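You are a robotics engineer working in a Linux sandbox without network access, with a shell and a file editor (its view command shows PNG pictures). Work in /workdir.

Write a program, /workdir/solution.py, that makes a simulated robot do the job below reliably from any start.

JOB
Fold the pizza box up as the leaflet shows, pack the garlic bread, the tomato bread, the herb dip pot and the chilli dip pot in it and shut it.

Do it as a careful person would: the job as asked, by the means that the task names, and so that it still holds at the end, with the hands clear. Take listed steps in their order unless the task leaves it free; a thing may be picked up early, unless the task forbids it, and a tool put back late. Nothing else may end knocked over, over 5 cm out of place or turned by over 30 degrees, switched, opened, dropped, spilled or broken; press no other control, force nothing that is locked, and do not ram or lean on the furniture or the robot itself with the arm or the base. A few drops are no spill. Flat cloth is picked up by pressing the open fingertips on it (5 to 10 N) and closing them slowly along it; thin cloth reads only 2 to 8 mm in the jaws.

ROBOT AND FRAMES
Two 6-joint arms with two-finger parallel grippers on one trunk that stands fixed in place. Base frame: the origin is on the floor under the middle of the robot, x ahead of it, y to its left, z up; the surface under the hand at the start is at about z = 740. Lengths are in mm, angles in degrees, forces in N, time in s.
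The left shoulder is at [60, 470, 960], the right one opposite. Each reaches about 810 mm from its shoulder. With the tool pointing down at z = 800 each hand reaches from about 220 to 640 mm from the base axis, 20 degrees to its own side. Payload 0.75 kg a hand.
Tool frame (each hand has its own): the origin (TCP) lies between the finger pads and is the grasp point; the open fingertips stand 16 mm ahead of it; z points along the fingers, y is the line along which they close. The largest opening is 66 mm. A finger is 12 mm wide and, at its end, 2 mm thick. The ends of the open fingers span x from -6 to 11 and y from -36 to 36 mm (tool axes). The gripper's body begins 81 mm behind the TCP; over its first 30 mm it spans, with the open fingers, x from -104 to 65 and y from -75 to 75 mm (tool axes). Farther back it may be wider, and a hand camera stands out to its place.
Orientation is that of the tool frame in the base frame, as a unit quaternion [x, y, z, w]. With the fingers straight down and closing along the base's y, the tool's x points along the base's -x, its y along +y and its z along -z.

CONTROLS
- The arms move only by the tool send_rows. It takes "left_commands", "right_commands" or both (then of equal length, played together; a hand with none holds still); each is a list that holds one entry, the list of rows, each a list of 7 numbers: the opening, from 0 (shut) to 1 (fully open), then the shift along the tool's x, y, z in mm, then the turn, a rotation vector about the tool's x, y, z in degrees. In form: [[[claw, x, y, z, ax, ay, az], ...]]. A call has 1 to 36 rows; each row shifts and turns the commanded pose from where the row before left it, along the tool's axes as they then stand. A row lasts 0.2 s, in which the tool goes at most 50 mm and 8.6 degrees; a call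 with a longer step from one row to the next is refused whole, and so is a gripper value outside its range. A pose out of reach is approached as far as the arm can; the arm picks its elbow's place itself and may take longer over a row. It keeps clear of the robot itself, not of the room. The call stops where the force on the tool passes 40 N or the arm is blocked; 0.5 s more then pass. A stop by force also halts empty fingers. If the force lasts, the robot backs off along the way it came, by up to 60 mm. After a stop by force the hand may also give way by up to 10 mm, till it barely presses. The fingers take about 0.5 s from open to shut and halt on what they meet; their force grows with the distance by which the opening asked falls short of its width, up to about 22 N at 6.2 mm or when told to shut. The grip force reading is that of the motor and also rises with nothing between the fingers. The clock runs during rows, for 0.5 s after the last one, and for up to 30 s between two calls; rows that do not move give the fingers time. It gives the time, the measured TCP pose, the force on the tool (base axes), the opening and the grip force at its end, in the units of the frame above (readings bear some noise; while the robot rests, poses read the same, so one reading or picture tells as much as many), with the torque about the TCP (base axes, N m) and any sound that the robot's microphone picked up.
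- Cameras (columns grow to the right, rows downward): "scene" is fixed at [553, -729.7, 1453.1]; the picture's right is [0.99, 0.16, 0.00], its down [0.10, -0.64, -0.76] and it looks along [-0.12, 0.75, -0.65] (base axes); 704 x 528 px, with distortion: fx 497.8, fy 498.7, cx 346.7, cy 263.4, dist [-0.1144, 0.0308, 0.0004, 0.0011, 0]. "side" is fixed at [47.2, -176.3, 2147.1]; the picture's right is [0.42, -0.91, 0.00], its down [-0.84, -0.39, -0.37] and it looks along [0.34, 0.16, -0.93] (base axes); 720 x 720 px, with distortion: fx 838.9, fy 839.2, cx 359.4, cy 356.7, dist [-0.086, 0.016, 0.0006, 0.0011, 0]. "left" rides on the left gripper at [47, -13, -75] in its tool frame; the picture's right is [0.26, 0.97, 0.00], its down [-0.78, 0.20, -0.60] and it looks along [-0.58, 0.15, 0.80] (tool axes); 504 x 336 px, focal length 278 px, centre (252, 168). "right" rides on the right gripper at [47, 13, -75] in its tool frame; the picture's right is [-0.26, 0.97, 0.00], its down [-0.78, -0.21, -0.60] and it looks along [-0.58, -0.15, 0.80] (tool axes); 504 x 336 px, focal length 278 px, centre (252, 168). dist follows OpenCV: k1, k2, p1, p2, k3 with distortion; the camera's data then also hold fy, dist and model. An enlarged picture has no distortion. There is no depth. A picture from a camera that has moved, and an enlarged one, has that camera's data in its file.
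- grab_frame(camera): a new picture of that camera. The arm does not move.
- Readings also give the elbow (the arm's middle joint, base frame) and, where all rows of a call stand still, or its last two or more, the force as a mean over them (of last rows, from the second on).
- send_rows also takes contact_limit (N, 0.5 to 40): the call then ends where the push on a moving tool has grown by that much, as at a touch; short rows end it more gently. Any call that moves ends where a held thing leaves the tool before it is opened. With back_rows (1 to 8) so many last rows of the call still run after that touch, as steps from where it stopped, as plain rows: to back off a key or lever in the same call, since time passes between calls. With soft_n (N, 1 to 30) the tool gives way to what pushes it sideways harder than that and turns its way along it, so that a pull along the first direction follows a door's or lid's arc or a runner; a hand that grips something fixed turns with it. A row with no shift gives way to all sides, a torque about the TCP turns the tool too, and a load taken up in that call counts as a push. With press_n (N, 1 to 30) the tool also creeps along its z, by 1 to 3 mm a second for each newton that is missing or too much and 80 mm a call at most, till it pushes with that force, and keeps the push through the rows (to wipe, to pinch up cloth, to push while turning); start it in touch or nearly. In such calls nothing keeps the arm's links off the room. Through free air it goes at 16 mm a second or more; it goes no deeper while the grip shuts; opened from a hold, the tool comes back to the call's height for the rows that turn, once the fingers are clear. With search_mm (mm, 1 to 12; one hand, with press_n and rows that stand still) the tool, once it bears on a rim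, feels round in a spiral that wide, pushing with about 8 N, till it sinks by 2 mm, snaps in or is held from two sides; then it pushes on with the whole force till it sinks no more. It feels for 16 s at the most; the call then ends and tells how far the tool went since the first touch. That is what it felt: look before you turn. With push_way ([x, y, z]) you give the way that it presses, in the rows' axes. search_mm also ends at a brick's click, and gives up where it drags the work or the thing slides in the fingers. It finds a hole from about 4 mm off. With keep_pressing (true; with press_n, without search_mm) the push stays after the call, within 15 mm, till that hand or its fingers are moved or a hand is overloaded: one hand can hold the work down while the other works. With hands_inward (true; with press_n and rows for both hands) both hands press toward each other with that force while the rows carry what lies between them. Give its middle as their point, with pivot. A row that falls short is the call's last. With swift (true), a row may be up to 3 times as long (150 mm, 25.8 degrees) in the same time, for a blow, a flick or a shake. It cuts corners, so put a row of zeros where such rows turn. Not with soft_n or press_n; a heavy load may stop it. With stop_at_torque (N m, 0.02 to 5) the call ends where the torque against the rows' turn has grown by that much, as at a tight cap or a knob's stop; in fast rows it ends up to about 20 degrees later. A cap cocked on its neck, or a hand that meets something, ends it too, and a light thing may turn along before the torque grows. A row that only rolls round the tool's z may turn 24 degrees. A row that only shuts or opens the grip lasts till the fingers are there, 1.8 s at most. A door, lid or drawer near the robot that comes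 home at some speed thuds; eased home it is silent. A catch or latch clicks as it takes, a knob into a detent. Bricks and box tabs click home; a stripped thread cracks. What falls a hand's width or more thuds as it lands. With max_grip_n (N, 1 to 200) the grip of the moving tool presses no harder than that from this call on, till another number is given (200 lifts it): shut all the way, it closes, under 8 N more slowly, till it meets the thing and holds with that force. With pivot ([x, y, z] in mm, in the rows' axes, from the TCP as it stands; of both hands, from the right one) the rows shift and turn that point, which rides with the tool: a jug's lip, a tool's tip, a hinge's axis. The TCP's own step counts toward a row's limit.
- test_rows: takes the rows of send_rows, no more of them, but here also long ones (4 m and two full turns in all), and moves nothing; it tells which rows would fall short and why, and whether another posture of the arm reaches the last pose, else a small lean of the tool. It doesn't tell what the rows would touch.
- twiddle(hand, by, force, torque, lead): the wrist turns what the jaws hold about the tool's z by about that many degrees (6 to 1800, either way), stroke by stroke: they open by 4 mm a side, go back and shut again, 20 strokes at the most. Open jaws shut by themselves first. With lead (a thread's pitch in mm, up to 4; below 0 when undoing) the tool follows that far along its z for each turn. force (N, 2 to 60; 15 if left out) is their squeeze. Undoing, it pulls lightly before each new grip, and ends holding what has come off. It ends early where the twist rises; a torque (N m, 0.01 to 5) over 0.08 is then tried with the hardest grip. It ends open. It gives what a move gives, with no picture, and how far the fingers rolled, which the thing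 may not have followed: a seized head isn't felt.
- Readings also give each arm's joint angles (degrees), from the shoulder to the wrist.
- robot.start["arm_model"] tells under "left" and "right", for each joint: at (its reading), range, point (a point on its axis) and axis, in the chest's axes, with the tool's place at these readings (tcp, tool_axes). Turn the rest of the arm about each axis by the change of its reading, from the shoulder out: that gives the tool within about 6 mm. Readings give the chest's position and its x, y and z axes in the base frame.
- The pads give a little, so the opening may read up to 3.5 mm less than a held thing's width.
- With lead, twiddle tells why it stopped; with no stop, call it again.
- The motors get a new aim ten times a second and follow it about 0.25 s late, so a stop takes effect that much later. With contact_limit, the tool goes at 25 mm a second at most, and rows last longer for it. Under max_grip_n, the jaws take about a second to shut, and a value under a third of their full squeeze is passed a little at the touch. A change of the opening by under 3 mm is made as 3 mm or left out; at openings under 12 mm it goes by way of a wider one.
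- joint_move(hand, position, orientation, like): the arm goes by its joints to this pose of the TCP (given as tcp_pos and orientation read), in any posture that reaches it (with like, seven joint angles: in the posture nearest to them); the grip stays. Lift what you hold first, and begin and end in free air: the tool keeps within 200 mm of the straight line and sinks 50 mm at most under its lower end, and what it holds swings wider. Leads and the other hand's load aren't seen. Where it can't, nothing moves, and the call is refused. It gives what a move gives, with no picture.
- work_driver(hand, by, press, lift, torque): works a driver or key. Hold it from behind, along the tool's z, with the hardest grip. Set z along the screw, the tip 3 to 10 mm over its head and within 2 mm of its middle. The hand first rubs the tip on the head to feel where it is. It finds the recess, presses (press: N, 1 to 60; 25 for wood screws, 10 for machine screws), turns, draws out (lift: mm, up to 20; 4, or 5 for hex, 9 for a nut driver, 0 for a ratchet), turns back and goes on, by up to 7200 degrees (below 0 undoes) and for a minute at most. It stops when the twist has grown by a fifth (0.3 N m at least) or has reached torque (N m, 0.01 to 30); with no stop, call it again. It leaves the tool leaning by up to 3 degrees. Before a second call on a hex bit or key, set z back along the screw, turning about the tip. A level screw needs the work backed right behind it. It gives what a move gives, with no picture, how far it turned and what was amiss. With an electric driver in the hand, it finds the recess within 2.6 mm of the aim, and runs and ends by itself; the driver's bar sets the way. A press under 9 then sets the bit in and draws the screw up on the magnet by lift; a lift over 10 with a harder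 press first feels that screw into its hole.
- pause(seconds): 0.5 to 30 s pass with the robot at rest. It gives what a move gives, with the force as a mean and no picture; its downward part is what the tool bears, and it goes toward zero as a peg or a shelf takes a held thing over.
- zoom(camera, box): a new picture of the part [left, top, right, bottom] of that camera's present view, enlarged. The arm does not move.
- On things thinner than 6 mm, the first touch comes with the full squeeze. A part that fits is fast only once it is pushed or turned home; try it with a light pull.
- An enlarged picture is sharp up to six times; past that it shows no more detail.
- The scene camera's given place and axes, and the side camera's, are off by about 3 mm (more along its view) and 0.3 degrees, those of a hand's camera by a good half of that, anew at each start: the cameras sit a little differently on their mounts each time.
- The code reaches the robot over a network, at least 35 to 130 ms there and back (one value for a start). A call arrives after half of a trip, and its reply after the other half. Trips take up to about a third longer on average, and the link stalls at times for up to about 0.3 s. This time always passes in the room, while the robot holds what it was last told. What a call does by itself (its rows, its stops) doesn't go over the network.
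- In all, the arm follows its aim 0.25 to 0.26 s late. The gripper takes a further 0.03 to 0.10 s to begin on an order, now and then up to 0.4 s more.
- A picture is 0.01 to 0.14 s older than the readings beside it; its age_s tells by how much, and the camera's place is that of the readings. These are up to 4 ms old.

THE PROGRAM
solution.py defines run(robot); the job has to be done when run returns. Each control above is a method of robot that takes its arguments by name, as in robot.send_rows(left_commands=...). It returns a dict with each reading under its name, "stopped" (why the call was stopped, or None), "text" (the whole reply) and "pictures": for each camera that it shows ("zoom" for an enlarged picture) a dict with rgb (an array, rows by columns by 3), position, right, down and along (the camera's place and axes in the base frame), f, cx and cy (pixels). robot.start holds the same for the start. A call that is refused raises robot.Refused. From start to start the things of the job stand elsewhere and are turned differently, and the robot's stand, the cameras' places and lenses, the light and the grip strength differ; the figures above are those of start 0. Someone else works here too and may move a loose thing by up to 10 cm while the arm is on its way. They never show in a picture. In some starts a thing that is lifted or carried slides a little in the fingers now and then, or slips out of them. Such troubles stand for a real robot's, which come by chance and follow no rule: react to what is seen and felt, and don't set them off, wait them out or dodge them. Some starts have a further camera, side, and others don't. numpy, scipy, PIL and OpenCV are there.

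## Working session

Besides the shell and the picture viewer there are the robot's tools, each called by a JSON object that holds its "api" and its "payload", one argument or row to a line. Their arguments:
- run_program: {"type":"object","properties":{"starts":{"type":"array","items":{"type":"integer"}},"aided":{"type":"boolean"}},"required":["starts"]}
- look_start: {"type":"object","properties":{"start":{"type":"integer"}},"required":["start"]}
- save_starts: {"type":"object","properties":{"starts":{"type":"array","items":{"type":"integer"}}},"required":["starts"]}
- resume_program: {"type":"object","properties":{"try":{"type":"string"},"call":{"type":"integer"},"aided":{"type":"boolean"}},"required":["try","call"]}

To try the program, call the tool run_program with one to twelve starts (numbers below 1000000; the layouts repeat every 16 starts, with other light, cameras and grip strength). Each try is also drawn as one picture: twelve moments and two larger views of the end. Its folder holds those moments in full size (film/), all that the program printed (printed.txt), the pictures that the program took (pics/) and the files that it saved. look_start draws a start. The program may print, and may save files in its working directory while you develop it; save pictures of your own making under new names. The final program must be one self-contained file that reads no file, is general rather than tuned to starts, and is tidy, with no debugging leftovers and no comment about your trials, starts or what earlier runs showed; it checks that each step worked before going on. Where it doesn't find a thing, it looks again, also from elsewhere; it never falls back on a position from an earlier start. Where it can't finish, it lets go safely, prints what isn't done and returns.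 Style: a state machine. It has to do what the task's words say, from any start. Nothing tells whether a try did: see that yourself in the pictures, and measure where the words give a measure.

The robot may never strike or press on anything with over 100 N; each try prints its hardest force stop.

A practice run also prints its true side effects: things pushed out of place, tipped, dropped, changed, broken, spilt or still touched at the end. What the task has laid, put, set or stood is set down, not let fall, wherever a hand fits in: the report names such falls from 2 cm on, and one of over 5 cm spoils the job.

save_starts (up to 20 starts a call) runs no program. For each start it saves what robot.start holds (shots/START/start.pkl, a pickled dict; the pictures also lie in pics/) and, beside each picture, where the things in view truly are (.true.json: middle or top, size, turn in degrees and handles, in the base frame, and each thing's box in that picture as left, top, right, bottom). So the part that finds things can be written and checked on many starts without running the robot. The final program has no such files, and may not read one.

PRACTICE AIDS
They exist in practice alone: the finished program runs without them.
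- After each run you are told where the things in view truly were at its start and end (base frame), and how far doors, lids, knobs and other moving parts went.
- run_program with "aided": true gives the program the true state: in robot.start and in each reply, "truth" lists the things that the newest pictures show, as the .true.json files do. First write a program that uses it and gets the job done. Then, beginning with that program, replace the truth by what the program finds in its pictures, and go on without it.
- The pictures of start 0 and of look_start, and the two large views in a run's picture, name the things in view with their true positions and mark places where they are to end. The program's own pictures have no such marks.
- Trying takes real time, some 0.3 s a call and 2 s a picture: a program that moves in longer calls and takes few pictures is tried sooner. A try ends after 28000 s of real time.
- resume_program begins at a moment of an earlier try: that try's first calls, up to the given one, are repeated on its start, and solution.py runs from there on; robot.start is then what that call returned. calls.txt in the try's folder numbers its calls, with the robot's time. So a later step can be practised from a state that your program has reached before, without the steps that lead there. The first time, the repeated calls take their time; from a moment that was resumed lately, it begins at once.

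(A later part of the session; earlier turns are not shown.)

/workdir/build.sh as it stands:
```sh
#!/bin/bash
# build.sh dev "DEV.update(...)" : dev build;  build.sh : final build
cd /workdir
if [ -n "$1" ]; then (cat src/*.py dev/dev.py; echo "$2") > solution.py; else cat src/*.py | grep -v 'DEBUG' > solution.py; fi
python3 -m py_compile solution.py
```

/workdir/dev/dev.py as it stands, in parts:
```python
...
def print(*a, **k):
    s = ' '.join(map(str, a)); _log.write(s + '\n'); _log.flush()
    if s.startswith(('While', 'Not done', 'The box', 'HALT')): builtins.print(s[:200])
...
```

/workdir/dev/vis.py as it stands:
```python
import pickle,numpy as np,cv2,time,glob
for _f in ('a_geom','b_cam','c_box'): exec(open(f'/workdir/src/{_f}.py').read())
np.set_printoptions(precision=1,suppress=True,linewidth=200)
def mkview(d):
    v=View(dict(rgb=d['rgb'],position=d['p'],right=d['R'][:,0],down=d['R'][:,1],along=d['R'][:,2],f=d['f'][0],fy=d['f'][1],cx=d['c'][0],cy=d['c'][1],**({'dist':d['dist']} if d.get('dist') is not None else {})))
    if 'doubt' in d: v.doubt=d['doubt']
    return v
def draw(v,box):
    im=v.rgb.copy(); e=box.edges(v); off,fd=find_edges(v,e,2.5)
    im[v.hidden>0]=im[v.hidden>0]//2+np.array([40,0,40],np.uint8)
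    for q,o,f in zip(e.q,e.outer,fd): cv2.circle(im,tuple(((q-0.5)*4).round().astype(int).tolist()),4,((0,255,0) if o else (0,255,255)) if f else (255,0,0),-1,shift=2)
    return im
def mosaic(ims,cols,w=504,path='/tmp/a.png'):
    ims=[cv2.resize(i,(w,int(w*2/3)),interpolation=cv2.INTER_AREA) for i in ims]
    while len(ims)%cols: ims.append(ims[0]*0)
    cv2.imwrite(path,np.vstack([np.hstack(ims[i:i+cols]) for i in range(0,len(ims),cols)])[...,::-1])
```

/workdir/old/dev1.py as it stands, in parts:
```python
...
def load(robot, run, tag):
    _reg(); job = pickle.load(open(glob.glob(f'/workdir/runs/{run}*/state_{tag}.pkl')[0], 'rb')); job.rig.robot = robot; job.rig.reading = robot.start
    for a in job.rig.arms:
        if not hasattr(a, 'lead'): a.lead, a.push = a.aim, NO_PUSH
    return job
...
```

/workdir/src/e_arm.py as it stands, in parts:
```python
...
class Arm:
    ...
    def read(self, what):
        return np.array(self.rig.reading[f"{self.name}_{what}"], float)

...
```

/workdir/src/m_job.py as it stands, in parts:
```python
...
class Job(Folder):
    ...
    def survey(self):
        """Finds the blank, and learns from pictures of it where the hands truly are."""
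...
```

```bash
cd /workdir; ls shots | tr '\n' ' '; ls runs/129_start204/pics | head -5; grep -n "View(" src/*.py dev/*.py build.sh | cut -c1-200; sed -n 1,282p src/e_arm.py
```

```text
0 1 10 1000 101 11 118 12 123456 13 135 14 15 16 2 2001 3 30003 33 4 400005 5 50 555557 6 67 7 777783 8 84 9 999999 000_left.json
000_left.png
000_right.json
000_right.png
000_scene.json
src/e_arm.py:168:        view = View(self.rig.call("grab_frame", camera=self.name)["pictures"][self.name])
src/f_work.py:52:        self.scene = View(robot.start["pictures"]["scene"])
src/f_work.py:266:        view = View(self.rig.call("grab_frame", camera="scene")["pictures"]["scene"])
dev/dev.py:58:    rig = job.rig; v = View(DEV['pics0'][cam]); q = v.project(np.array(P, float)); w, h = v.size
dev/lay.py:15:    v=View(S['pictures']['side'])
dev/vis.py:5:    v=View(dict(rgb=d['rgb'],position=d['p'],right=d['R'][:,0],down=d['R'][:,1],along=d['R'][:,2],f=d['f'][0],fy=d['f'][1],cx=d['c'][0],cy=d['c'][1],**({'dist':d['dist']} if d.get('dist')
# ---------------------------------------------------------------------- arms

OPEN = 66.0
TIP = vec(3, 0, 14)
NO_PUSH = np.zeros(3)
# A station: place, axes, opening, push, the longest step and the fewest rows on the way there,
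# and how much more room than usual the hand is to leave the box.
At = namedtuple("At", "p R gap push step rows berth", defaults=(None, None, None, None, None, 1, 0))
FINGER_EDGES = np.array([
    [(7.2, -33.5, 18.53), (-3.77, -33.5, 19.04), Y], [(8.81, 33.5, 14.93), (-1.34, 33.5, 14.91), -Y],
    [(-3.94, -33.6, 16.75), (-9.79, -35, -5.29), Y], [(-1.85, 33.6, 13.43), (-8.19, 35, -6.59), -Y],
    [(5.89, -35.5, 21.54), (11.73, -42, -1.56), X], [(9.28, 34, 13.21), (16.03, 38, -11.88), X]])
# The hand as balls (place from the fingertips, radius): first the shut fingers, then the body.
HAND_BALLS = np.array([(0, s * y, z, r) for s in (1, -1) for y, z, r in ((2, -4, 5), (4, -20, 9), (7, -42, 15), (9, -68, 22))]
                      + [(2, -55, -104, 24), (2, 0, -104, 25), (2, 55, -104, 24), (47, 0, -100, 27),
                         (-50, 0, -135, 27), (-97, 0, -135, 29), (0, 0, -150, 35), (0, 0, -205, 40)], float)
FINGERS = 8
RADII = np.r_[HAND_BALLS[:, 3], [36] * 5]


class Arm:
    """One arm. Its poses are those of the point midway between the fingertips, as they truly stand."""

    def __init__(self, rig, name):
        self.rig, self.name = rig, name
        self.side = 1 if name == "left" else -1
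        self.shoulder = vec(*rig.reading["chest position"]) + rig.reading["arm_model"][name]["point"][1]
        self.error = np.zeros(len(ERROR_SPREAD))
        self.mount = np.zeros(3)
        self.aim = self.lead = self.joints()
        self.sent = self.read_pose()
        self.heading, self.trim = np.zeros(6), np.zeros(6)
        self.gap, self.push = OPEN, NO_PUSH

    def read(self, what):
        return np.array(self.rig.reading[f"{self.name}_{what}"], float)

    def width(self):
        return float(self.read("gripper_width"))

    def read_pose(self):
        return self.read("tcp_pos"), Rotation.from_quat(self.read("orientation")).as_matrix()

    def joints(self):
        rough = np.radians(np.delete(self.read("joint angles"), 2)) * MIRROR[self.name]
        fine = inverse(self.shoulder, *self.read_pose(), rough)
        return fine if fine is not None and np.abs(fine - rough).max() < 0.02 else rough

    def pose_at(self, q):
        p, R = forward(self.shoulder, q, self.error)
        return p + R @ TIP, R

    def pose(self):
        return self.pose_at(self.joints())

    def aimed(self):
        return self.pose_at(self.aim)

    def balls(self, q, gap, as_read=False):
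        """The middles of the balls that stand for hand and forearm."""
        elbow, wrist, tcp, R, _ = links(self.shoulder, q, NO_ERROR if as_read else self.error)
        hand = HAND_BALLS[:, :3] + TIP
        hand[:FINGERS, 1] += np.sign(hand[:FINGERS, 1]) * gap / 2
        return np.r_[tcp + hand @ R.T, wrist + np.outer([0.2, 0.4, 0.6, 0.8, 1], elbow - wrist)]

    def off_the_trunk(self, q, gap):
        """The robot keeps an arm clear of its trunk by the readings, not by where the arm truly is."""
        balls = self.balls(q, gap, as_read=True)
        return (np.maximum(balls[:, 0] - 180, balls[:, 2] - 835) - RADII).min()

    def solve(self, p, R, like=None, rounds=3):
        """The joint readings at which the fingertips stand at a pose, or None if there are none."""
        offsets = np.radians(self.error[:6])
        q = vec(0, 0, 0, 0, 1, 0) if like is None else like
        tcp, flange = p - R @ TIP, R @ from_rotvec(self.error[18:]).T
        for i in range(rounds):
            tcp = tcp + p - self.pose_at(q)[0] if i else tcp
            q = inverse(self.shoulder, tcp, flange, q + offsets)
            if q is None:
                return None
            q = q - offsets
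        return q if np.all(q > LOW + 0.03) and np.all(q < HIGH - 0.03) else None

    def command_for(self, q, push=NO_PUSH):
        """The pose to ask for so that the joints come to q in spite of weight and friction."""
        give = give_way(self.shoulder, q, push)
        lead = q + give
        self.heading = np.where(np.abs(lead - self.lead) > 2e-4, np.sign(lead - self.lead), self.heading)
        self.heading[1:3] = np.where(np.abs(give) > 0.003, np.sign(give), self.heading)[1:3]
        self.aim, self.lead, self.push = q, lead, push
        sag, friction = sag_and_friction(self.shoulder, q)
        return forward(self.shoulder, lead - sag + friction * self.heading + self.trim)

    def rows_to(self, q, gap, push):
        p, R = self.command_for(q, push)
        p0, R0 = self.sent
        w = rotvec(R0.T @ R)
        n = int(max(np.linalg.norm(p - p0) / 49, np.linalg.norm(w) / 8.5)) + 1
        self.sent, self.gap = (p, R), gap
        return [[float(np.clip(gap / OPEN, 0, 1)), *((R0 @ from_rotvec(w * i / n)).T @ (p - p0) / n).tolist(),
                 *(w / n).tolist()] for i in range(n)]

    def line(self, way, step=25, start=None):
        """Joint readings, openings and pushes along straight lines through a list of stations."""
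        (q, gap, push), path = start or (self.aim, self.gap, self.push), []
        p0, R0 = self.pose_at(q)
        for station in way:
            p, R, end_gap, end_push = (old if new is None else new for old, new in zip((p0, R0, gap, push), station))
            w = rotvec(R0.T @ R)
            n = int(max(np.linalg.norm(p - p0) / (station.step or step), np.linalg.norm(w) / 6,
                        np.linalg.norm(end_push - push) / 8, station.rows - 1)) + 1
            for t in np.arange(1, n + 1) / n:
                q = self.solve(p0 + t * (p - p0), R0 @ from_rotvec(t * w), q)
                if q is None:
                    raise Trouble(f"the {self.name} arm cannot reach {np.round(p)}")
                path.append((q, gap + t * (end_gap - gap), push + t * (end_push - push)))
            p0, R0, gap, push = p, R, end_gap, end_push
        return path

    def sweep(self, start, q, gap, pace=1.0):
        """The same along a straight line in the joints."""
        poses = [self.pose_at(start + t * (q - start)) for t in np.linspace(0, 1, 9)]
        length = sum(max(np.linalg.norm(b[0] - a[0]) / 36, np.linalg.norm(rotvec(a[1].T @ b[1])) / 7)
                     for a, b in zip(poses, poses[1:]))
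        n = int(length / pace) + 2
        return [(start + t * (q - start), gap, NO_PUSH) for t in np.arange(1, n + 1) / n]

    def move(self, *way, step=25, **options):
        self.rig.play({self: self.line(way, step)}, **options)

    def grip(self, gap, rows=1, **options):
        self.rig.play({self: [(self.aim, gap, self.push)] * rows}, **options)

    def leave(self, gap=None, up=60, **options):
        """Stops pushing, sets the opening and goes straight up."""
        self.move(At(gap=gap, push=NO_PUSH, rows=3), At(self.aimed()[0] + up * Z), **options)

    def settle(self, within=0.8):
        """Takes out what is left between the aim and the readings. The hand must be free."""
        for _ in range(3):
            miss = self.aim - self.joints()
            if np.linalg.norm(self.pose()[0] - self.aimed()[0]) < within:
                break
            matters = np.abs(miss) > np.radians([0.04, 0.04, 0.06, 0.12, 0.12, 0.5])
            self.heading = np.where(matters, np.sign(miss), self.heading)
            self.trim = np.clip(self.trim + 0.8 * miss * matters, -0.012, 0.012)
            self.grip(self.gap)

    def is_astray(self):
        """Whether a free hand stands somewhere else than it was sent."""
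        (p, R), (aim, aimed_axes) = self.pose(), self.aimed()
        return np.linalg.norm(p - aim) > 15 or np.linalg.norm(rotvec(R @ aimed_axes.T)) > 3.5

    def resync(self):
        """After a stop the commanded pose is not known: sets it anew where the hand stands."""
        self.aim = self.lead = self.joints()
        self.heading, self.trim = np.zeros(6), np.zeros(6)
        self.sent = p, R = self.command_for(self.aim)
        try:
            self.rig.call("joint_move", hand=self.name, position=p.tolist(),
                          orientation=Rotation.from_matrix(R).as_quat().tolist(),
                          like=np.insert(np.degrees(self.aim * MIRROR[self.name]), 2, 0).tolist())
        except self.rig.robot.Refused:
            self.sent = self.read_pose()

    def shot(self):
        """A picture from the hand's camera, with the camera's place in the tool's frame, and the joints."""
        view = View(self.rig.call("grab_frame", camera=self.name)["pictures"][self.name])
        p, R = self.read_pose()
        view.doubt = vec(0.4, 0.4, 1.2)
        return view.placed(R.T @ (view.p - p), R.T @ view.R), self.joints()

    def in_room(self, view, q):
        p, R = forward(self.shoulder, q, self.error)
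        return view.placed(p + R @ (view.p + self.mount), R @ view.R)

    def view(self):
        return self.in_room(*self.shot())

    def find_mount(self, views):
        """Measures where the camera sits from the outline of the open fingers in its pictures."""
        mirror = vec(1, self.side, 1)
        t = np.linspace(0.12, 0.88, 10)[:, None]
        P = np.concatenate([a + t * (b - a) for a, b, _ in FINGER_EDGES]) * mirror
        along = np.repeat([unit(b - a) for a, b, _ in FINGER_EDGES], len(t), 0) * mirror
        out = np.repeat(FINGER_EDGES[:, 2], len(t), 0) * mirror
        bright = np.percentile([v.rgb.max(-1) for v in views], 70, axis=0).astype(np.float32)
        dark = -cv2.GaussianBlur(bright, (0, 0), 0.7)
        view = views[0].placed(np.mean([v.p for v in views], 0), views[0].R)
        x = np.zeros(3)
        for reach in (18, 10, 5, 3):
            q, n = view.placed(view.p + x, view.R).normals(P, along, out)
            offset, found = steepest(*falls(dark, np.zeros(dark.shape), q, n, reach), 15)
            hits = q + offset[:, None] * n
            for _ in range(4):
                r, J = jacobian(lambda x: ((view.placed(view.p + x, view.R).project(P) - hits) * n).sum(1), x)
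                w = found / (1 + (4 * r / reach)**2)
                x = x - np.linalg.solve(J.T @ (J * w[:, None]) + 0.05 * np.eye(3), J.T @ (w * r))
        self.mount = x

    def calibrate(self, shots, blank):
        """Fits the arm's build errors to pictures of the flat blank. Returns how many pictures agree."""
        self.find_mount([view for view, _ in shots])
        for reaches, spread in (((45, 32, 22, 14, 8, 5, 3), (12, 5)), ((20, 12, 6, 3), (8, 2.5)), ((6, 3, 3), (6, 1.5))):
            sightings = []
            for view, q in shots:
                tcp, R = forward(self.shoulder, q, self.error)
                x, information, count = fit_camera(self.in_room(view, q), blank, tcp, reaches, spread)
                if count > 28:
                    doubt = np.linalg.inv(information + 1e-4 * np.eye(6)) + np.diag(np.repeat([0.35, 0.1], 3)**2)
                    weight = np.linalg.cholesky(np.linalg.inv(doubt)).T
                    sightings.append((q, tcp + x[:3], from_rotvec(x[3:]) @ R, weight))
            if not sightings:
                return 0

            def misfit(e):
                poses = [forward(self.shoulder, q, e) for q, *_ in sightings]
                return np.concatenate([weight @ np.r_[p - tcp, rotvec(R @ seen.T)]
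                                       for (p, R), (_, tcp, seen, weight) in zip(poses, sightings)] + [e / ERROR_SPREAD])

            fit = least_squares(misfit, self.error, loss="soft_l1", max_nfev=25)
            self.error = fit.x
        misses = np.linalg.norm(fit.fun[:6 * len(sightings)].reshape(-1, 6), axis=1)
        DEBUG(self.name, "calib", misses, self.error, self.mount)
        return int((misses < 5).sum())


def fit_camera(view, box, about, reaches, spread):
    """Shifts and turns a camera about a point till the box's outline fits its picture.

    Returns the correction, its information matrix and how many edge points fit."""
    x, prior = np.zeros(6), np.diag(1 / np.repeat(spread, 3)**2)
    for reach in reaches:
        seen = view.moved(x, about)
        edges = box.edges(seen)
        offset, found = find_edges(seen, edges, reach)
        found &= edges.outer
        P, n, hits = edges.P[found], edges.n[found], (edges.q + offset[:, None] * edges.n)[found]
        for _ in range(4):
            r, J = jacobian(lambda x: ((view.moved(x, about).project(P) - hits) * n).sum(1), x)
            w = 1 / (1 + (6 * r / reach)**2)**2 / (0.17 * reach)**2
            information = J.T @ (J * w[:, None])
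            x = x - np.linalg.solve(information + prior, J.T @ (w * r) + prior @ x)
    return x, information, int((np.abs(r) < 0.8).sum())


class Rig:
    """The robot: its newest readings and its two arms."""

    def __init__(self, robot):
        self.robot, self.reading = robot, robot.start
        self.clicks = 0
        self.left, self.right = self.arms = [Arm(self, name) for name in HANDS]

    def call(self, control, **arguments):
        reply = getattr(self.robot, control)(**arguments)
        if "left_tcp_pos" in reply:
            self.reading = reply
        lines = reply["text"].split("\n")
        self.clicks += sum(line.count("click") for line in lines if line.startswith("heard"))
        cut_short = reply.get("stopped") or "".join(line for line in lines if "out of reach" in line)
        if cut_short and control != "joint_move":
            for arm in self.arms:
                arm.gap = arm.gap if arm.gap == 0 else arm.width()
                arm.resync()
            raise Stopped(cut_short)
        return reply

    def wait(self, seconds):
        self.call("pause", seconds=seconds)

    def play(self, paths, **options):
        """Plays joint paths of one arm or both."""
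        rows = {arm: [] for arm in paths}
        for i in range(max(map(len, paths.values()))):
            parts = {arm: arm.rows_to(*path[min(i, len(path) - 1)]) for arm, path in paths.items()}
            for arm, part in parts.items():
                rows[arm] += part + [[part[-1][0]] + [0.0] * 6] * (max(map(len, parts.values())) - len(part))
        for i in range(0, max(map(len, rows.values())), 36):
            self.call("send_rows", **{f"{arm.name}_commands": [r[i:i + 36]] for arm, r in rows.items()}, **options)
```

```bash
cd /workdir; cat src/f_work.py; cat dev/dev.py
```

```text
# ------------------------------------------------- planning, looking and holding

# A move that one arm may make in several postures. `options` lists (cost, posture), `way(posture, box)`
# gives its stations in the room, and the balls from index `shun` on have to keep clear of the box.
Move = namedtuple("Move", "arm options way shun but", defaults=(FINGERS, None))
Choice = namedtuple("Choice", "score room posture balls")
Hold = namedtuple("Hold", "hand spot gap force options")
NO_CHOICE = Choice(-np.inf, -1, None, None)
TOUCHING = len(RADII) - 1
# The share of the way by which dragged card stays behind the fingers.
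SLIP = 0.12


def across(out, leans=(0, 8, 16, 24, 32)):
    """Postures that close along `out`, with the wrist leaning to either side."""
    return [(0.6 * abs(lean), turn(out, lean) @ axes(s * cross(out, Z)))
            for s in (1, -1) for lean in sorted({*leans, *(-x for x in leans)})]


def on_box(arm, options, way, shun=FINGERS):
    """A move whose stations are given in the box's frame."""
    return Move(arm, options, lambda posture, box: box.place(way(posture)), shun)


def corner_lift(R):
    """How much higher than its lowest corner the middle of a leaning fingertip is."""
    return 5.5 * abs(R[2, 0]) * Z


HOLDS = {
    "lid's end": Hold("right", vec(0, -300, 3), 50, 20, [(0.3 * lean + 6 * (s > 0), axes(s * Y, -lean * Y))
                                                         for s in (1, -1) for lean in (10, 20, 30)]),
    "front": Hold("left", vec(0, 170, 3), 50, 20, [(0, axes(s * Y, 15 * Y)) for s in (1, -1)]),
    "floor from behind": Hold("right", vec(0, -55, 2), 12, 18, [(0.3 * t, turn(Y, -t) @ axes(-Y, -lean * Y))
                                                                for lean in (25, 32, 39) for t in (0, 10, 20)]),
    "floor from the front": Hold("left", vec(0, -60, 3.5), 0, 20, [(c, turn(X, -38) @ R) for c, R in across(Y, (0, 8))]),
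    "floor between the things": Hold("left", vec(0, -25, 3.5), 0, 24, [(0, turn(X, -20) @ R) for _, R in across(Y, (0, 8))]),
    "lid": Hold("left", vec(0, -155, 0), 10, 18, [(0.3 * abs(lean - 40), axes(-Y, lean * Y)) for lean in (35, 40, 45)]),
}


def as_held(box, hold):
    return box.folded({"back wall": 0, "lid": 0}) if hold == "lid" else box


class Worker:
    """What the robot knows of box and room, and the moves that all steps of the job share."""

    def __init__(self, robot):
        self.rig = Rig(robot)
        self.left, self.right = self.rig.arms
        self.scene = View(robot.start["pictures"]["scene"])
        self.room = Room()
        self.box = None
        self.unsure = {}
        self.tries = Counter()
        self.holding = None
        self.locked = self.just_found = False

    def other(self, arm):
        return self.right if arm is self.left else self.left

    def go(self, arm, *way, **options):
        arm.move(*self.box.place(way), **options)

    # Planning

    def other_balls(self, arm):
        other = self.other(arm)
        return other.balls(other.aim, other.gap)

    def clearance(self, arm, q, gap, obstacles, shun=0, but=None, berth=0):
        """The least distance of an arm from table, room, box and other arm."""
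        balls, (surface, others) = arm.balls(q, gap), obstacles
        least = min(self.room.clearance(balls, RADII, but), (balls[:, 2] - RADII - TABLE)[FINGERS:].min())
        if surface is not None:
            least = min(least, (cdist(balls[shun:], surface).min(1) - RADII[shun:]).min() - berth)
        if others is not None:
            least = min(least, (cdist(balls, others) - RADII - RADII[:, None]).min())
        return least

    def choose(self, move, box, others, least=0):
        """The posture that leaves the most room, in the joints and around the arm, for its cost."""
        best, obstacles = NO_CHOICE, (box and box.surface(), others)
        for cost, posture in sorted(move.options, key=lambda option: option[0]):
            q, room = None, 22
            for station in move.way(posture, box):
                if room <= max(best.score + cost, least):
                    break
                q = move.arm.solve(station.p, station.R, q, rounds=2)
                if q is None:
                    room = least
                    break
                lead = q if station.push is None else q + give_way(move.arm.shoulder, q, station.push)
                room = min(room, np.degrees(min((lead - LOW).min(), (HIGH - lead).min(), min(q[4], lead[4]) - 0.09, 0.8 * (q[2] - 0.4))))
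                gap = OPEN if station.gap is None else station.gap
                room = min(room, self.clearance(move.arm, q, gap, obstacles, move.shun, move.but, station.berth) + 3,
                           move.arm.off_the_trunk(lead, gap))
            if room > max(best.score + cost, least):
                best = Choice(room - cost, room, posture, move.arm.balls(q, gap))
        return best

    def posture_for(self, move):
        """The posture for a move that is due now. If need be, it uses up a little of the margins."""
        for least in (0, -3):
            choice = self.choose(move, self.box, self.other_balls(move.arm), least)
            if choice is not NO_CHOICE:
                DEBUG(*(["   posture", move.arm.name, round(choice.room), round(choice.room - choice.score)] if choice.room < 12 else []))
                return choice.posture
        raise Trouble(f"the {move.arm.name} arm has no room for its move")

    def swing(self, arm, goal, lowest=85):
        """Goes up, across and down to a station in the room, high enough to clear everything."""
        if not arm.push.any() and arm.is_astray():
            DEBUG("   astray", arm.name, arm.pose()[0] - arm.aimed()[0])
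            arm.resync()
        obstacles, best = (self.box and self.box.surface(), self.other_balls(arm)), (np.inf, None, None)
        gap = arm.gap if goal.gap is None else goal.gap
        widths = [gap] if goal.gap is not None else [0, arm.width()]
        for via, height in product(range(3), range(lowest, 300, 45)):
            ends = [self.above(arm, *arm.aimed(), height, arm.aim), self.above(arm, goal.p, goal.R, height, None)]
            if ends[0] is None or ends[1] is None:
                continue
            detours = [], [self.home_joints(arm)], [q - vec(0, 0.35, 0, 0, 0, 0) for _, q in ends]
            stops = [ends[0][1], *detours[via], ends[1][1]]
            way = stops[:1] + [q for a, b in zip(stops, stops[1:]) for q, _, _ in arm.sweep(a, b, gap, 1.3)]
            rooms = vec(*(min(arm.pose_at(q)[0][2] - TABLE - 25, *(self.clearance(arm, q, w, obstacles) for w in widths))
                          for q in way))
            steps = np.arange(len(way))
            lack = (np.minimum(np.minimum(rooms[0] + 3 * steps, rooms[-1] + 3 * steps[::-1]), 14) - rooms).max()
            if lack < best[0]:
                best = (lack, ends[0][0], stops)
            if lack < 1:
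                break
        lack, top, stops = best
        DEBUG(*(["   swing", arm.name, "lacks", lack] if lack > 4 else []))
        if lack > 17:
            raise Trouble(f"the {arm.name} arm has no free way to {np.round(goal.p)}")
        path = arm.line([At(top, push=NO_PUSH)])
        for a, b in zip([path[-1][0], *stops[1:]], stops[1:]):
            path += arm.sweep(a, b, gap)
        arm.trim = np.zeros(6)
        self.rig.play({arm: path + arm.line([At(goal.p)], start=path[-1])})

    @staticmethod
    def above(arm, p, R, height, like):
        """A place that the arm can reach at that height, over p if it can, and its joints there."""
        p = vec(p[0], p[1], max(p[2], TABLE + height))
        for back in range(0, 61, 12):
            place = p + back * unit((arm.shoulder - p) * [1, 1, 0])
            q = arm.solve(place, R, like)
            if q is not None and (q[2] > 0.35 or like is not None):
                return place, q
        return None

    @staticmethod
    def home_joints(arm):
        return arm.solve(vec(310, 440 * arm.side, TABLE + 260), axes(X))

    def is_parked(self, arm):
        return np.abs(arm.aim - self.home_joints(arm)).max() < 0.05

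    def park(self, arm):
        if not self.is_parked(arm):
            self.swing(arm, At(*arm.pose_at(self.home_joints(arm)), OPEN), 130)

    def arrange(self, moves, inset, hold=None):
        """Moves the box, if need be, to where the moves can be made, `inset` from the table's edge or more."""
        def rate(box):
            choices = [self.choose(self.hold_move(hold), box, None)] if hold else []
            for move in moves:
                if not any(choice is NO_CHOICE for choice in choices):
                    beside = hold and move.arm.name != HOLDS[hold].hand
                    choices.append(self.choose(move, as_held(box, hold), choices[0].balls if beside else None))
            spare = np.clip(self.room.clearance(box.surface()), 0, 40)
            return (min(spare / 2, *(min(c.room, c.score / 2 + 2) for c in choices)),
                    math.sqrt(spare) + sum(math.sqrt(14 * np.clip(c.room, 0, 14)) - 0.3 * (c.room - c.score) for c in choices))

        nearest = self.room.edge + inset
        for attempt in range(3):
            here = self.box
            room, score = rate(here) if here.origin[0] > nearest - 6 and abs(here.yaw) < 7 else (-1, -np.inf)
            if room > (5 if attempt == 0 else 2):
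                return
            places = [here.at(x, y, 0) for x in max(nearest + 4, 375) + vec(0, 12, 25, 45) for y in range(50, 250, 15)]
            rated = [(rate(box)[1] - 0.02 * np.linalg.norm(box.origin - here.origin), box)
                     for box in places if self.can_slide(box)]
            gain, goal = max(rated + [(score + 3, here)], key=lambda pair: pair[0])
            if gain == -np.inf:
                raise NoRoom("there is no place for the box that suits the next move")
            if goal is here:
                return
            self.slide_box(goal)

    def can_slide(self, goal):
        """Whether the box, on its way there, keeps clear of what else is on the table."""
        rooms = [self.room.clearance(Box(self.box.state + t * (goal.state - self.box.state)).surface())
                 for t in (0, 0.33, 0.67, 1)]
        return min(rooms[1:3]) > min(rooms[0] - 2, 5) and rooms[3] > 8

    def slide_box(self, goal):
        """Takes the locked box along by its front wall. Before that it is dragged, by both hands if it has to turn."""
        DEBUG("slide", self.box.state[:3], "to", goal.state[:3])
        spots = {self.left: vec(0, 93, 27) if self.locked else vec(0, 30, CARD)}
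        if not self.locked and abs(self.box.yaw - goal.yaw) > 4:
            spots[self.right] = vec(0, -250, CARD)
        self.release()
        self.park(self.right)
        ways, beyond = {}, Box(goal.state + (0 if self.locked else SLIP) * (goal.state - self.box.state))
        for arm, spot in spots.items():
            def way(R, box):
                return [b.place([At(spot + corner_lift(R), R, 30 if self.locked else 50)])[0] for b in (box, beyond)]

            R = self.hover(Move(arm, across(Y) if self.locked else across(X) + across(Y), way))
            ways[arm] = start, end = way(R, self.box)
            if self.locked:
                arm.move(start)
                self.pinch(arm, "the front wall", 5)
            else:
                arm.move(At(start.p + 6 * Z), start._replace(step=3), At(push=-10 * Z))
        rows = 6 + int(max(np.linalg.norm(end.p - start.p) for start, end in ways.values()) / 7)
        self.rig.play({arm: arm.line([At(end.p, end.R, push=arm.push + (2 if self.locked else 5) * unit(end.p - start.p),
                                         rows=rows), At(rows=2)]) for arm, (start, end) in ways.items()})
        self.box = goal
        if self.locked:
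            # A pinch works the inner wall up a little, and a push takes it down again.
            self.left.move(At(push=-15 * Z, rows=3), At(rows=2))
        for arm, (start, _) in ways.items():
            arm.leave(start.gap)
        self.park(self.right)
        self.inspect(self.left, 25)

    # Looking

    def look(self, arm, leeway=4):
        """Brings the box up to date from a picture of a hand's camera."""
        seen = track([arm.view()], self.box, leeway, self.unsure)
        DEBUG_LOOK(self, arm, seen, leeway)
        if seen.count / max(seen.share, 0.01) < 15 and leeway < 10:
            return
        trusted, self.just_found = self.just_found and leeway < 10, False
        if seen.share >= 0.6:
            self.box, self.unsure = seen.box, {}
        elif not trusted:
            raise Trouble("the box does not look as expected")

    def face(self, arm, target, heading, distance=290):
        """Brings a hand's camera to look down at a place in the room, along a level heading if it can."""
        def way(posture, box):
            spin, lean, farther = posture
            R = axes(turn(Z, spin) @ heading, lean * unit((arm.shoulder - target) * [1, 1, 0]))
            sight = R @ unit(vec(-0.5, 0.1 * arm.side, 0.85))
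            return [At(target - (distance + farther) * sight + R @ vec(-44, 13 * arm.side, 89), R, OPEN)]

        move = Move(arm, [(abs(spin) / 5 + lean / 3 + farther / 10, (spin, lean, farther)) for lean in (0, 15, 30)
                          for spin in (0, 25, -25, 50, -50, 90, -90) for farther in (0, 60, 120)], way, 0)
        self.swing(arm, way(self.posture_for(move), self.box)[0])

    def inspect(self, arm, leeway=10, target=None):
        """Looks at the box from its own end of the table."""
        target = target or ((0, 80, 10) if arm is self.left else (0, -240, 10))
        self.face(arm, self.box.P(*target), -arm.side * self.box.V, 290 if arm is self.left else 320)
        self.look(arm, leeway)

    def scene_view(self):
        view = View(self.rig.call("grab_frame", camera="scene")["pictures"]["scene"])
        view.doubt = vec(3, 3, 3)
        return view.placed(self.scene.p, self.scene.R)

    def find_box_again(self):
        """Looks for the box with both hands and the scene camera, doubting the creases last worked on."""
        self.park(self.left)
        self.park(self.right)
        views = [self.scene_view()]
        for arm, v in ((self.left, 40), (self.right, -150)):
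            self.face(arm, self.box.P(0, v, 0), -arm.side * self.box.V, 400)
            views.append(arm.view())
            self.park(arm)
        doubted = {name: (angle, max(spread, 15)) for name, (angle, spread) in self.unsure.items()}
        seen = track(views, self.box, 25, doubted)
        if seen.share < 0.8:
            doubted = {**{name: (self.box[name], 15) for name in NAMES if self.box[name]}, **doubted}
            seen = max(seen, track(views, search_near(views, seen.box), 20, doubted), key=lambda s: s.count)
        DEBUG_LOOK(self, None, seen, 25, views)
        self.box, self.unsure, self.just_found = seen.box, {}, seen.share > 0.8

    # Holding and getting ready

    def pinch(self, arm, what, least=0.8, **options):
        arm.grip(0, max_grip_n=200, **options)
        DEBUG("   pinch", what, arm.width())
        if arm.width() < least:
            raise Trouble(f"the {arm.name} hand has missed {what}")

    def hold_move(self, name):
        hold = HOLDS[name]
        return on_box(getattr(self.rig, hold.hand), hold.options, lambda R: [
            At(hold.spot + corner_lift(R) + up * Z, R, hold.gap) for up in (70, 0)])

    def hold(self, name):
        """Has one hand press a part of the box on the table."""
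        self.release()
        move = self.hold_move(name)
        over, down = move.way(self.posture_for(move), self.box)
        self.swing(move.arm, over)
        self.holding = name
        move.arm.move(At(down.p + 5 * Z), down._replace(step=3), At(push=-HOLDS[name].force * Z))
        if name == "lid":
            self.box, self.unsure["base"] = as_held(self.box, name), (6, 8)

    def release(self):
        if self.holding:
            name, self.holding = self.holding, None
            if name == "lid":
                self.box = self.box.folded({"base": 0})
                self.unsure.pop("base", None)
                self.unsure.update({"back wall": (15, 12), "lid": (-2, 6)})
            getattr(self.rig, HOLDS[name].hand).leave(up=75)

    def hover(self, move, up=60):
        """Chooses a posture, goes over the move's first station and looks. Returns the posture."""
        posture = self.posture_for(move)
        first = move.way(posture, self.box)[0]
        self.swing(move.arm, first._replace(p=first.p + up * Z, gap=OPEN))
        self.look(move.arm, 10 if self.unsure else 4)
        first = move.way(posture, self.box)[0]
        move.arm.move(At(first.p + up * Z, first.R, first.gap))
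        return posture

    def prepare(self, move, hold=None, inset=95, also=(), up=60):
        """Gets box and other hand ready for a move, and hovers over its first station."""
        self.arrange([move, *also], inset, hold)
        held = hold and hold == self.holding and self.other(move.arm).push.any()
        if not held or self.choose(move, self.box, self.other_balls(move.arm)).room < 8:
            self.release()
            self.park(move.arm if hold else self.other(move.arm))
            if hold:
                self.hold(hold)
        return self.hover(move, up)

    def back_off(self):
        """After trouble: lets go of the box and draws both hands clear."""
        for arm in self.rig.arms:
            p, R = arm.aimed()
            if not self.is_parked(arm):
                arm.move(At(gap=min(arm.width() + 16, OPEN), push=NO_PUSH, rows=3), max_grip_n=200)
                clear = self.above(arm, p - 45 * R[:, 2], R, 0, arm.aim)
                if clear:
                    arm.move(At(clear[0]), step=10)
        self.release()



# development helpers, appended after the src modules
import pickle, os, time, glob, sys, types, traceback
np.set_printoptions(precision=1, suppress=True, linewidth=200)
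DEV = dict(stop=None, resume=None, max_trouble=3, until=None)
class _Halt(BaseException): pass
import builtins
_log = open('log.txt', 'w')
def print(*a, **k):
    s = ' '.join(map(str, a)); _log.write(s + '\n'); _log.flush()
    if s.startswith(('While', 'Not done', 'The box', 'HALT')): builtins.print(s[:200])
def DEBUG(*a):
    if a: print(*a)
_call = Rig.call
_seen = Counter()
def _logged(self, control, **kw):
    self.n = n = getattr(self, 'n', 0) + 1
    try: r = _call(self, control, **kw)
    except Stopped as e:
        print('  STOP', n, control, str(e)[:250].replace('(the readings are from after the stop); the commanded pose is now the measured one', '')); raise
    except self.robot.Refused as e:
        self.n -= 1; print('  REFUSED', n, control, str(e)[:150]); raise
    if r.get('pictures') and 'truth' in r: self.tr = {t['name']: t for t in r['truth']}
    if r.get('stopped'): print('  STOP', self.n, r['stopped'][:150])
    for l in r['text'].split('\n'):
        if l.strip() and not l.startswith(('left_', 'right_', 'time_s', 'chest', 'stops so far', 'left joints', 'right joints')) and control not in ('grab_frame', 'zoom'):
            key = ''.join(c for c in l if not c.isdigit())[:25]
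            _seen[key] += 1
            if _seen[key] < 6 or 'heard' in l: print('  >>', self.n, l[:220])
    return r
Rig.call = _logged
SHORT = {'base': 'tip', 'near wall': 'nW', 'far wall': 'fW', 'near front ear': 'nFE', 'far front ear': 'fFE', 'near back ear': 'nBE', 'far back ear': 'fBE', 'front wall': 'FW', 'wall top': 'WT', 'inner wall': 'IW', 'back wall': 'BW', 'lid': 'lid', 'near wing': 'nWg', 'far wing': 'fWg', 'flap': 'flap'}
def _true(rig):
    T = getattr(rig, 'tr', {}); out = {}
    for name in NAMES:
        k = 'pizza box ' + name.replace('near wall', 'right side').replace('far wall', 'left side').replace('near', 'right').replace('far', 'left').replace('wing', 'lid wing').replace('flap', 'lid flap')
        if k in T and 'now' in T[k]: out[name] = T[k]['now']
    b = T.get('pizza box')
    if b: out['base'] = b['tilt']; out['pose'] = vec(*b['centre'][:2], b['yaw'] % 360 - 180)
    return out
def _plain(v): return dict(rgb=v.rgb, p=v.p, R=v.R, f=v.f, c=v.c, dist=v.dist, doubt=v.doubt)
_view = Arm.view
def _keep(self):
    self.last = _view(self); return self.last
Arm.view = _keep
def DEBUG_LOOK(job, arm, seen, leeway, views=None):
    T = _true(job.rig); b = seen.box; n = job.rig.n
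    pickle.dump(dict(views=[_plain(v) for v in views or [arm.last]], before=job.box.state, leeway=leeway, unsure=job.unsure, after=b.state, true=T), open(f'look_{n:04d}.pkl', 'wb'))
    show = [k for k in NAMES if k in job.unsure or (k in T and abs(T[k] - b[k]) > (12 if 'ear' in k else 5) and not (job.locked and k in ('wall top', 'inner wall')))]
    print(f"  look {n} {arm.name[0] if arm else '*'} {seen.share:.2f}/{seen.count}", b.state[:3], 'err', (b.state[:3] - T['pose']) if 'pose' in T else '',
          ' '.join(f"{SHORT[k]} {b[k]:.0f}" + (f"/{T[k]:.0f}" if k in T else '') for k in show))
_w = []
def DEBUG_W(arm, end=False):
    _w.append(round(arm.width(), 1))
    if end: print('   w', *_w); _w.clear()
def DEBUG_MISS(job, arm): print('   miss', (arm.pose()[0] - arm.aimed()[0]) @ job.box.B, 'F', arm.read('contact_force') @ job.box.B)
def snap(job, P, half=170, cam='side'):
    rig = job.rig; v = View(DEV['pics0'][cam]); q = v.project(np.array(P, float)); w, h = v.size
    r = half * v.f[0] / np.linalg.norm(P - v.p)
    return rig.call('zoom', camera=cam, box=[int(max(0, q[0] - r * w / h)), int(max(0, q[1] - r)), int(min(w, q[0] + r * w / h)), int(min(h, q[1] + r))])
def DEBUG_SNAP(job, tag):
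    if not hasattr(job.rig, 'tr'): return
    T = {}
    for cam in ('side', 'scene'): snap(job, job.box.P(0, -50, 80), 190, cam); T.update(_true(job.rig))
    print('  snap', job.rig.n, tag, T.get('pose'), ' '.join(f"{SHORT[k]} {T[k]:.0f}" for k in NAMES if k in T and 'ear' not in k))
def tell(job, tag, arm=None, at=(0, 60, 30), half=150, cams=('side',)):
    T = {}
    for cam in cams: snap(job, job.box.P(*at), half, cam); T.update(_true(job.rig))
    s = f"{job.rig.n} {tag} {T.get('pose')} " + ' '.join(f"{SHORT[k]} {T[k]:.0f}" for k in NAMES if k in T and abs(T[k]) > 0.6)
    if arm: s += f" | p{(arm.pose()[0] - job.box.origin) @ job.box.B} d{(arm.pose()[0] - arm.aimed()[0]) @ job.box.B} w{arm.width()} F{(arm.read('contact_force') @ job.box.B).round()}"
    print(s)
def DEBUG_TELL(job, *a, **k):
    if hasattr(job.rig, 'tr'): tell(job, *a, **k)
def DEBUG_SURVEY(job, seen): print('survey', job.box.state[:3], seen.share, seen.count, _true(job.rig).get('pose'))
def DEBUG_ROOM(job, found):
    print('edge', job.room.edge, *[f"{t.name[:4]} {t.x:.0f},{t.y:.0f},{t.yaw:.0f} s{t.score:.2f};" for t in found])
    pickle.dump(([_plain(v) for v in job.views], job.box.state), open('survey.pkl', 'wb'))
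    h = (job.room.distance < 0).sum(2); cv2.imwrite('room.png', cv2.resize(cv2.applyColorMap((h * 6).astype(np.uint8), cv2.COLORMAP_JET)[::-1, ::-1], None, fx=4, fy=4, interpolation=0))
def DEBUG_THING(job, t):
    T = getattr(job.rig, 'tr', {}).get(t.name)
    pickle.dump(dict(views=[_plain(a.last) for a in job.rig.arms if getattr(a, "last", None)], box=job.box.state, seen=tuple(t), true=T), open(f'thing_{job.rig.n:04d}.pkl', 'wb'))
    print(f"  thing {job.rig.n} {t.name[:4]} {t.x:.0f},{t.y:.0f},{t.yaw:.0f} s{t.score:.2f}", T and (T['centre'], T['yaw'], T['tilt']))
def _reg():
    m = types.ModuleType('devmod'); sys.modules['devmod'] = m
    for k, v in list(globals().items()):
        if isinstance(v, type) and v.__module__ in (__name__, 'devmod', 'builtins') and k in ('Job', 'Folder', 'Worker', 'Rig', 'Arm', 'View', 'Box', 'Room', 'Thing'): v.__module__ = 'devmod'; setattr(m, k, v)
def DEBUG_START(job):
    DEV['t0'] = time.time(); DEV['troubles'] = 0
    if DEV['resume']:
        _reg(); robot = DEV['robot']
        if isinstance(DEV['resume'], list):
            def far(c):
                r = pickle.load(open(glob.glob(f'/workdir/runs/{c[0]}/state_{c[1]}.pkl')[0], 'rb'))[0].rig.reading
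                return abs(r['time_s'] - robot.start['time_s']) + sum(np.abs(np.subtract(r[k], robot.start[k])).sum() for k in ('left_tcp_pos', 'right_tcp_pos'))
            DEV['resume'] = min(DEV['resume'], key=far)
        run, n = DEV['resume']; print('resume', run, n)
        old, state, DEV['pics0'] = pickle.load(open(glob.glob(f'/workdir/runs/{run}/state_{n}.pkl')[0], 'rb'))
        job.just_found = False; job.__dict__.update(old.__dict__); job.rig.robot, job.rig.reading = robot, robot.start
        r = Room(); job.room.x, job.room.y, job.room.z = r.x, r.y, r.z
        if 'exp' in DEV: DEV['exp'](job); raise _Halt
        return state
    DEV['pics0'] = {k: v for k, v in job.rig.robot.start['pictures'].items() if k in ('side', 'scene')}
    return 'survey'
def DEBUG_STATE(job, state):
    rig = job.rig; n = getattr(rig, 'n', 0)
    if n and state != 'find_things':
        _reg(); robot, rig.robot = rig.robot, None
        keep = [a.__dict__.pop('last', None) for a in rig.arms]; big = {k: job.room.__dict__.pop(k) for k in 'xyz'}
        job.room.distance = job.room.distance.astype(np.float32); sc = job.scene; job.scene = sc.placed(sc.p, sc.R)
        for k in ('rgb', 'smooth', 'light', 'warm', 'hidden', 'card', 'table', 'evidence'): job.scene.__dict__.pop(k, None)
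        pickle.dump((job, state, DEV['pics0']), open(f'state_{n}.pkl', 'wb')); rig.robot = robot; job.room.__dict__.update(big)
        for a, k in zip(rig.arms, keep): a.last = k
    print(f"== {state} @{n} t={rig.reading['time_s']:.0f} real={time.time() - DEV['t0']:.0f}", flush=True)
    if state == DEV['until']:
        if 'then' in DEV: DEV['then'](job)
        raise _Halt
def DEBUG_TROUBLE(job):
    print('   at', ' < '.join(f.name for f in traceback.extract_tb(sys.exc_info()[2])[:0:-1]))
    try: DEBUG_SNAP(job, 'trouble')
    except Exception as e: print(e)
    DEV['troubles'] += 1
    if DEV['troubles'] > DEV['max_trouble']: raise _Halt
_run = run
def run(robot):
    DEV['robot'] = robot
    if DEV.get('auto') and robot.start['time_s'] < 1: DEV['resume'] = None
    if DEV['resume']: Job.__init__ = lambda self, robot: None
    try: _run(robot)
    except _Halt: print('HALT')
    except Exception: print(traceback.format_exc()); raise
```

```bash
cd /workdir; cat > dev/wb2.py <<'E'
import sys, os, re; exec(open('/workdir/dev/vis.py').read())
np.set_printoptions(precision=2)
def est(rgb):
    rgb = cv2.GaussianBlur(rgb.astype(np.float32), (0, 0), 0.7)
    some = rgb[::3, ::3].reshape(-1, 3) + 1
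    c = np.log(some[:, ::2] / some[:, 1:2])
    blue = (c[:, 1] > np.maximum(c[:, 0] + 0.15, 0)) & (some[:, 2] > 80) & (some[:, 2] < 250)
    return np.median(c[blue],0), blue.mean()
ims=[]
for d in sorted(glob.glob('/workdir/runs/12[89]_*')+glob.glob('/workdir/runs/114_*')):
    if not os.path.exists(d+'/survey.pkl'): continue
    views,_=pickle.load(open(d+'/survey.pkl','rb'))
    s=d[-12:]
    for cam,idx in (('left',list(range(8))),('right',list(range(8,16))),('scene',[16])):
        im=cv2.imread(f'{d}/pics/000_{cam}.png')[...,::-1]
        e,sh=est(im); ref=np.median([est(views[i]['rgb'])[0] for i in idx],0)
        s+=f' | {cam} {e-ref} {sh:.2f}'
        if cam!='scene' and '129' in d: ims.append(im)
    print(s)
mosaic(ims,6,300)
E
python3 dev/wb2.py; grep -n "thing\|While\|==" runs/129_start197/log.txt | tail -32 | cut -c1-160
```

```text
114_start176 | left [ 0.01 -0.01] 0.30 | right [ 0. -0.] 0.20 | scene [-0. -0.] 0.17
114_start177 | left [ 0.01 -0.02] 0.25 | right [0. 0.] 0.27 | scene [-0.  0.] 0.13
114_start178 | left [ 0.01 -0.01] 0.23 | right [ 0. -0.] 0.27 | scene [-0. -0.] 0.13
114_start179 | left [ 0.02 -0.01] 0.23 | right [ 0. -0.] 0.38 | scene [ 0. -0.] 0.06
114_start180 | left [ 0.01 -0.01] 0.23 | right [-0.  0.] 0.23 | scene [ 0. -0.] 0.10
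114_start181 | left [ 0.01 -0.01] 0.24 | right [-0.  0.] 0.27 | scene [ 0. -0.] 0.21
114_start182 | left [ 0. -0.] 0.23 | right [-0.01  0.  ] 0.30 | scene [-0.  0.] 0.13
114_start183 | left [ 0.02 -0.02] 0.25 | right [-0.   -0.01] 0.34 | scene [-0.  0.] 0.09
114_start184 | left [ 0.   -0.01] 0.25 | right [0. 0.] 0.33 | scene [-0. -0.] 0.15
114_start185 | left [ 0.01 -0.01] 0.25 | right [ 0.   -0.01] 0.26 | scene [0. 0.] 0.10
114_start188 | left [ 0.01 -0.  ] 0.25 | right [ 0.   -0.01] 0.24 | scene [0. 0.] 0.09
114_start190 | left [ 0.01 -0.01] 0.24 | right [-0.  0.] 0.31 | scene [-0.  0.] 0.18
128_start186 | left [ 0.01 -0.  ] 0.24 | right [-0.   -0.01] 0.23 | scene [-0. -0.] 0.17
128_start187 | left [ 0.02 -0.01] 0.28 | right [-0.01  0.  ] 0.21 | scene [0. 0.] 0.21
128_start189 | left [ 0.01 -0.02] 0.29 | right [-0. -0.] 0.30 | scene [ 0. -0.] 0.19
128_start191 | left [ 0.01 -0.01] 0.22 | right [-0.    0.01] 0.26 | scene [ 0. -0.] 0.15
128_start192 | left [ 0.01 -0.01] 0.24 | right [-0. -0.] 0.22 | scene [ 0. -0.] 0.18
128_start193 | left [ 0.01 -0.01] 0.33 | right [-0.  0.] 0.26 | scene [-0.  0.] 0.22
128_start194 | left [ 0.01 -0.01] 0.22 | right [-0.  0.] 0.29 | scene [-0.  0.] 0.13
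128_start195 | left [ 0.01 -0.01] 0.24 | right [ 0. -0.] 0.36 | scene [-0.  0.] 0.21
128_start196 | left [ 0.01 -0.01] 0.23 | right [-0.  0.] 0.23 | scene [-0. -0.] 0.08
128_start197 | left [ 0.01 -0.01] 0.26 | right [ 0.   -0.01] 0.24 | scene [-0. -0.] 0.18
128_start198 | left [0.01 0.02] 0.29 | right [0.01 0.01] 0.37 | scene [-0.  0.] 0.18
128_start199 | left [ 0.01 -0.02] 0.29 | right [-0. -0.] 0.31 | scene [-0.  0.] 0.10
129_start197 | left [ 0.01 -0.  ] 0.26 | right [ 0.   -0.01] 0.24 | scene [-0. -0.] 0.18
129_start200 | left [ 0.01 -0.01] 0.23 | right [ 0. -0.] 0.30 | scene [ 0. -0.] 0.13
129_start201 | left [ 0.01 -0.01] 0.22 | right [ 0. -0.] 0.28 | scene [ 0. -0.] 0.19
129_start202 | left [ 0.01 -0.01] 0.22 | right [-0. -0.] 0.27 | scene [ 0. -0.] 0.18
129_start203 | left [ 0.01 -0.02] 0.23 | right [ 0. -0.] 0.20 | scene [ 0. -0.] 0.18
129_start204 | left [ 0.01 -0.  ] 0.31 | right [ 0.   -0.02] 0.32 | scene [ 0. -0.] 0.17
129_start205 | left [ 0.02 -0.01] 0.27 | right [ 0.   -0.01] 0.31 | scene [ 0. -0.] 0.22
129_start206 | left [ 0.01 -0.01] 0.17 | right [ 0. -0.] 0.30 | scene [ 0. -0.] 0.15
129_start207 | left [ 0.01 -0.01] 0.21 | right [-0.  0.] 0.23 | scene [ 0. -0.] 0.13
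129_start208 | left [ 0.02 -0.02] 0.31 | right [-0. -0.] 0.20 | scene [0. 0.] 0.18
129_start209 | left [ 0.01 -0.01] 0.34 | right [ 0. -0.] 0.26 | scene [ 0. -0.] 0.18
129_start210 | left [ 0.01 -0.01] 0.25 | right [-0.  0.] 0.26 | scene [ 0. -0.] 0.18
201:  thing 688 chil 694,-244,0 s0.91 None
202:  thing 691 chil 670,-150,0 s-0.00 None
203:== pack @691 t=1504 real=1051
204:  thing 693 chil 672,-150,0 s0.43 None
205:While packing: the chilli dip pot is not where it was
208:== pack @703 t=1532 real=1063
209:  thing 705 chil 671,-150,0 s0.43 None
210:While packing: the chilli dip pot is not where it was
213:== pack @715 t=1556 real=1074
214:  thing 717 chil 671,-150,0 s0.43 None
215:While packing: the chilli dip pot is not where it was
218:== pack @727 t=1580 real=1085
219:  thing 729 chil 670,-150,0 s0.43 None
220:While packing: the chilli dip pot is not where it was
223:== pack @739 t=1605 real=1096
224:  thing 741 chil 671,-150,0 s0.42 None
225:While packing: the chilli dip pot is not where it was
228:== pack @751 t=1629 real=1107
229:  thing 753 chil 776,-147,0 s0.41 None
230:While packing: the chilli dip pot is not where it was
233:== pack @763 t=1653 real=1118
234:  thing 765 chil 671,-150,0 s0.43 None
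235:While packing: the chilli dip pot is not where it was
238:== pack @775 t=1678 real=1129
239:  thing 777 chil 670,-150,0 s0.43 None
240:While packing: the chilli dip pot is not where it was
243:== pack @787 t=1702 real=1140
244:  thing 789 chil 670,-150,0 s0.41 None
245:While packing: the chilli dip pot is not where it was
248:== pack @799 t=1726 real=1152
249:  thing 801 chil 670,-150,0 s0.41 None
250:While packing: the chilli dip pot is not where it was
```

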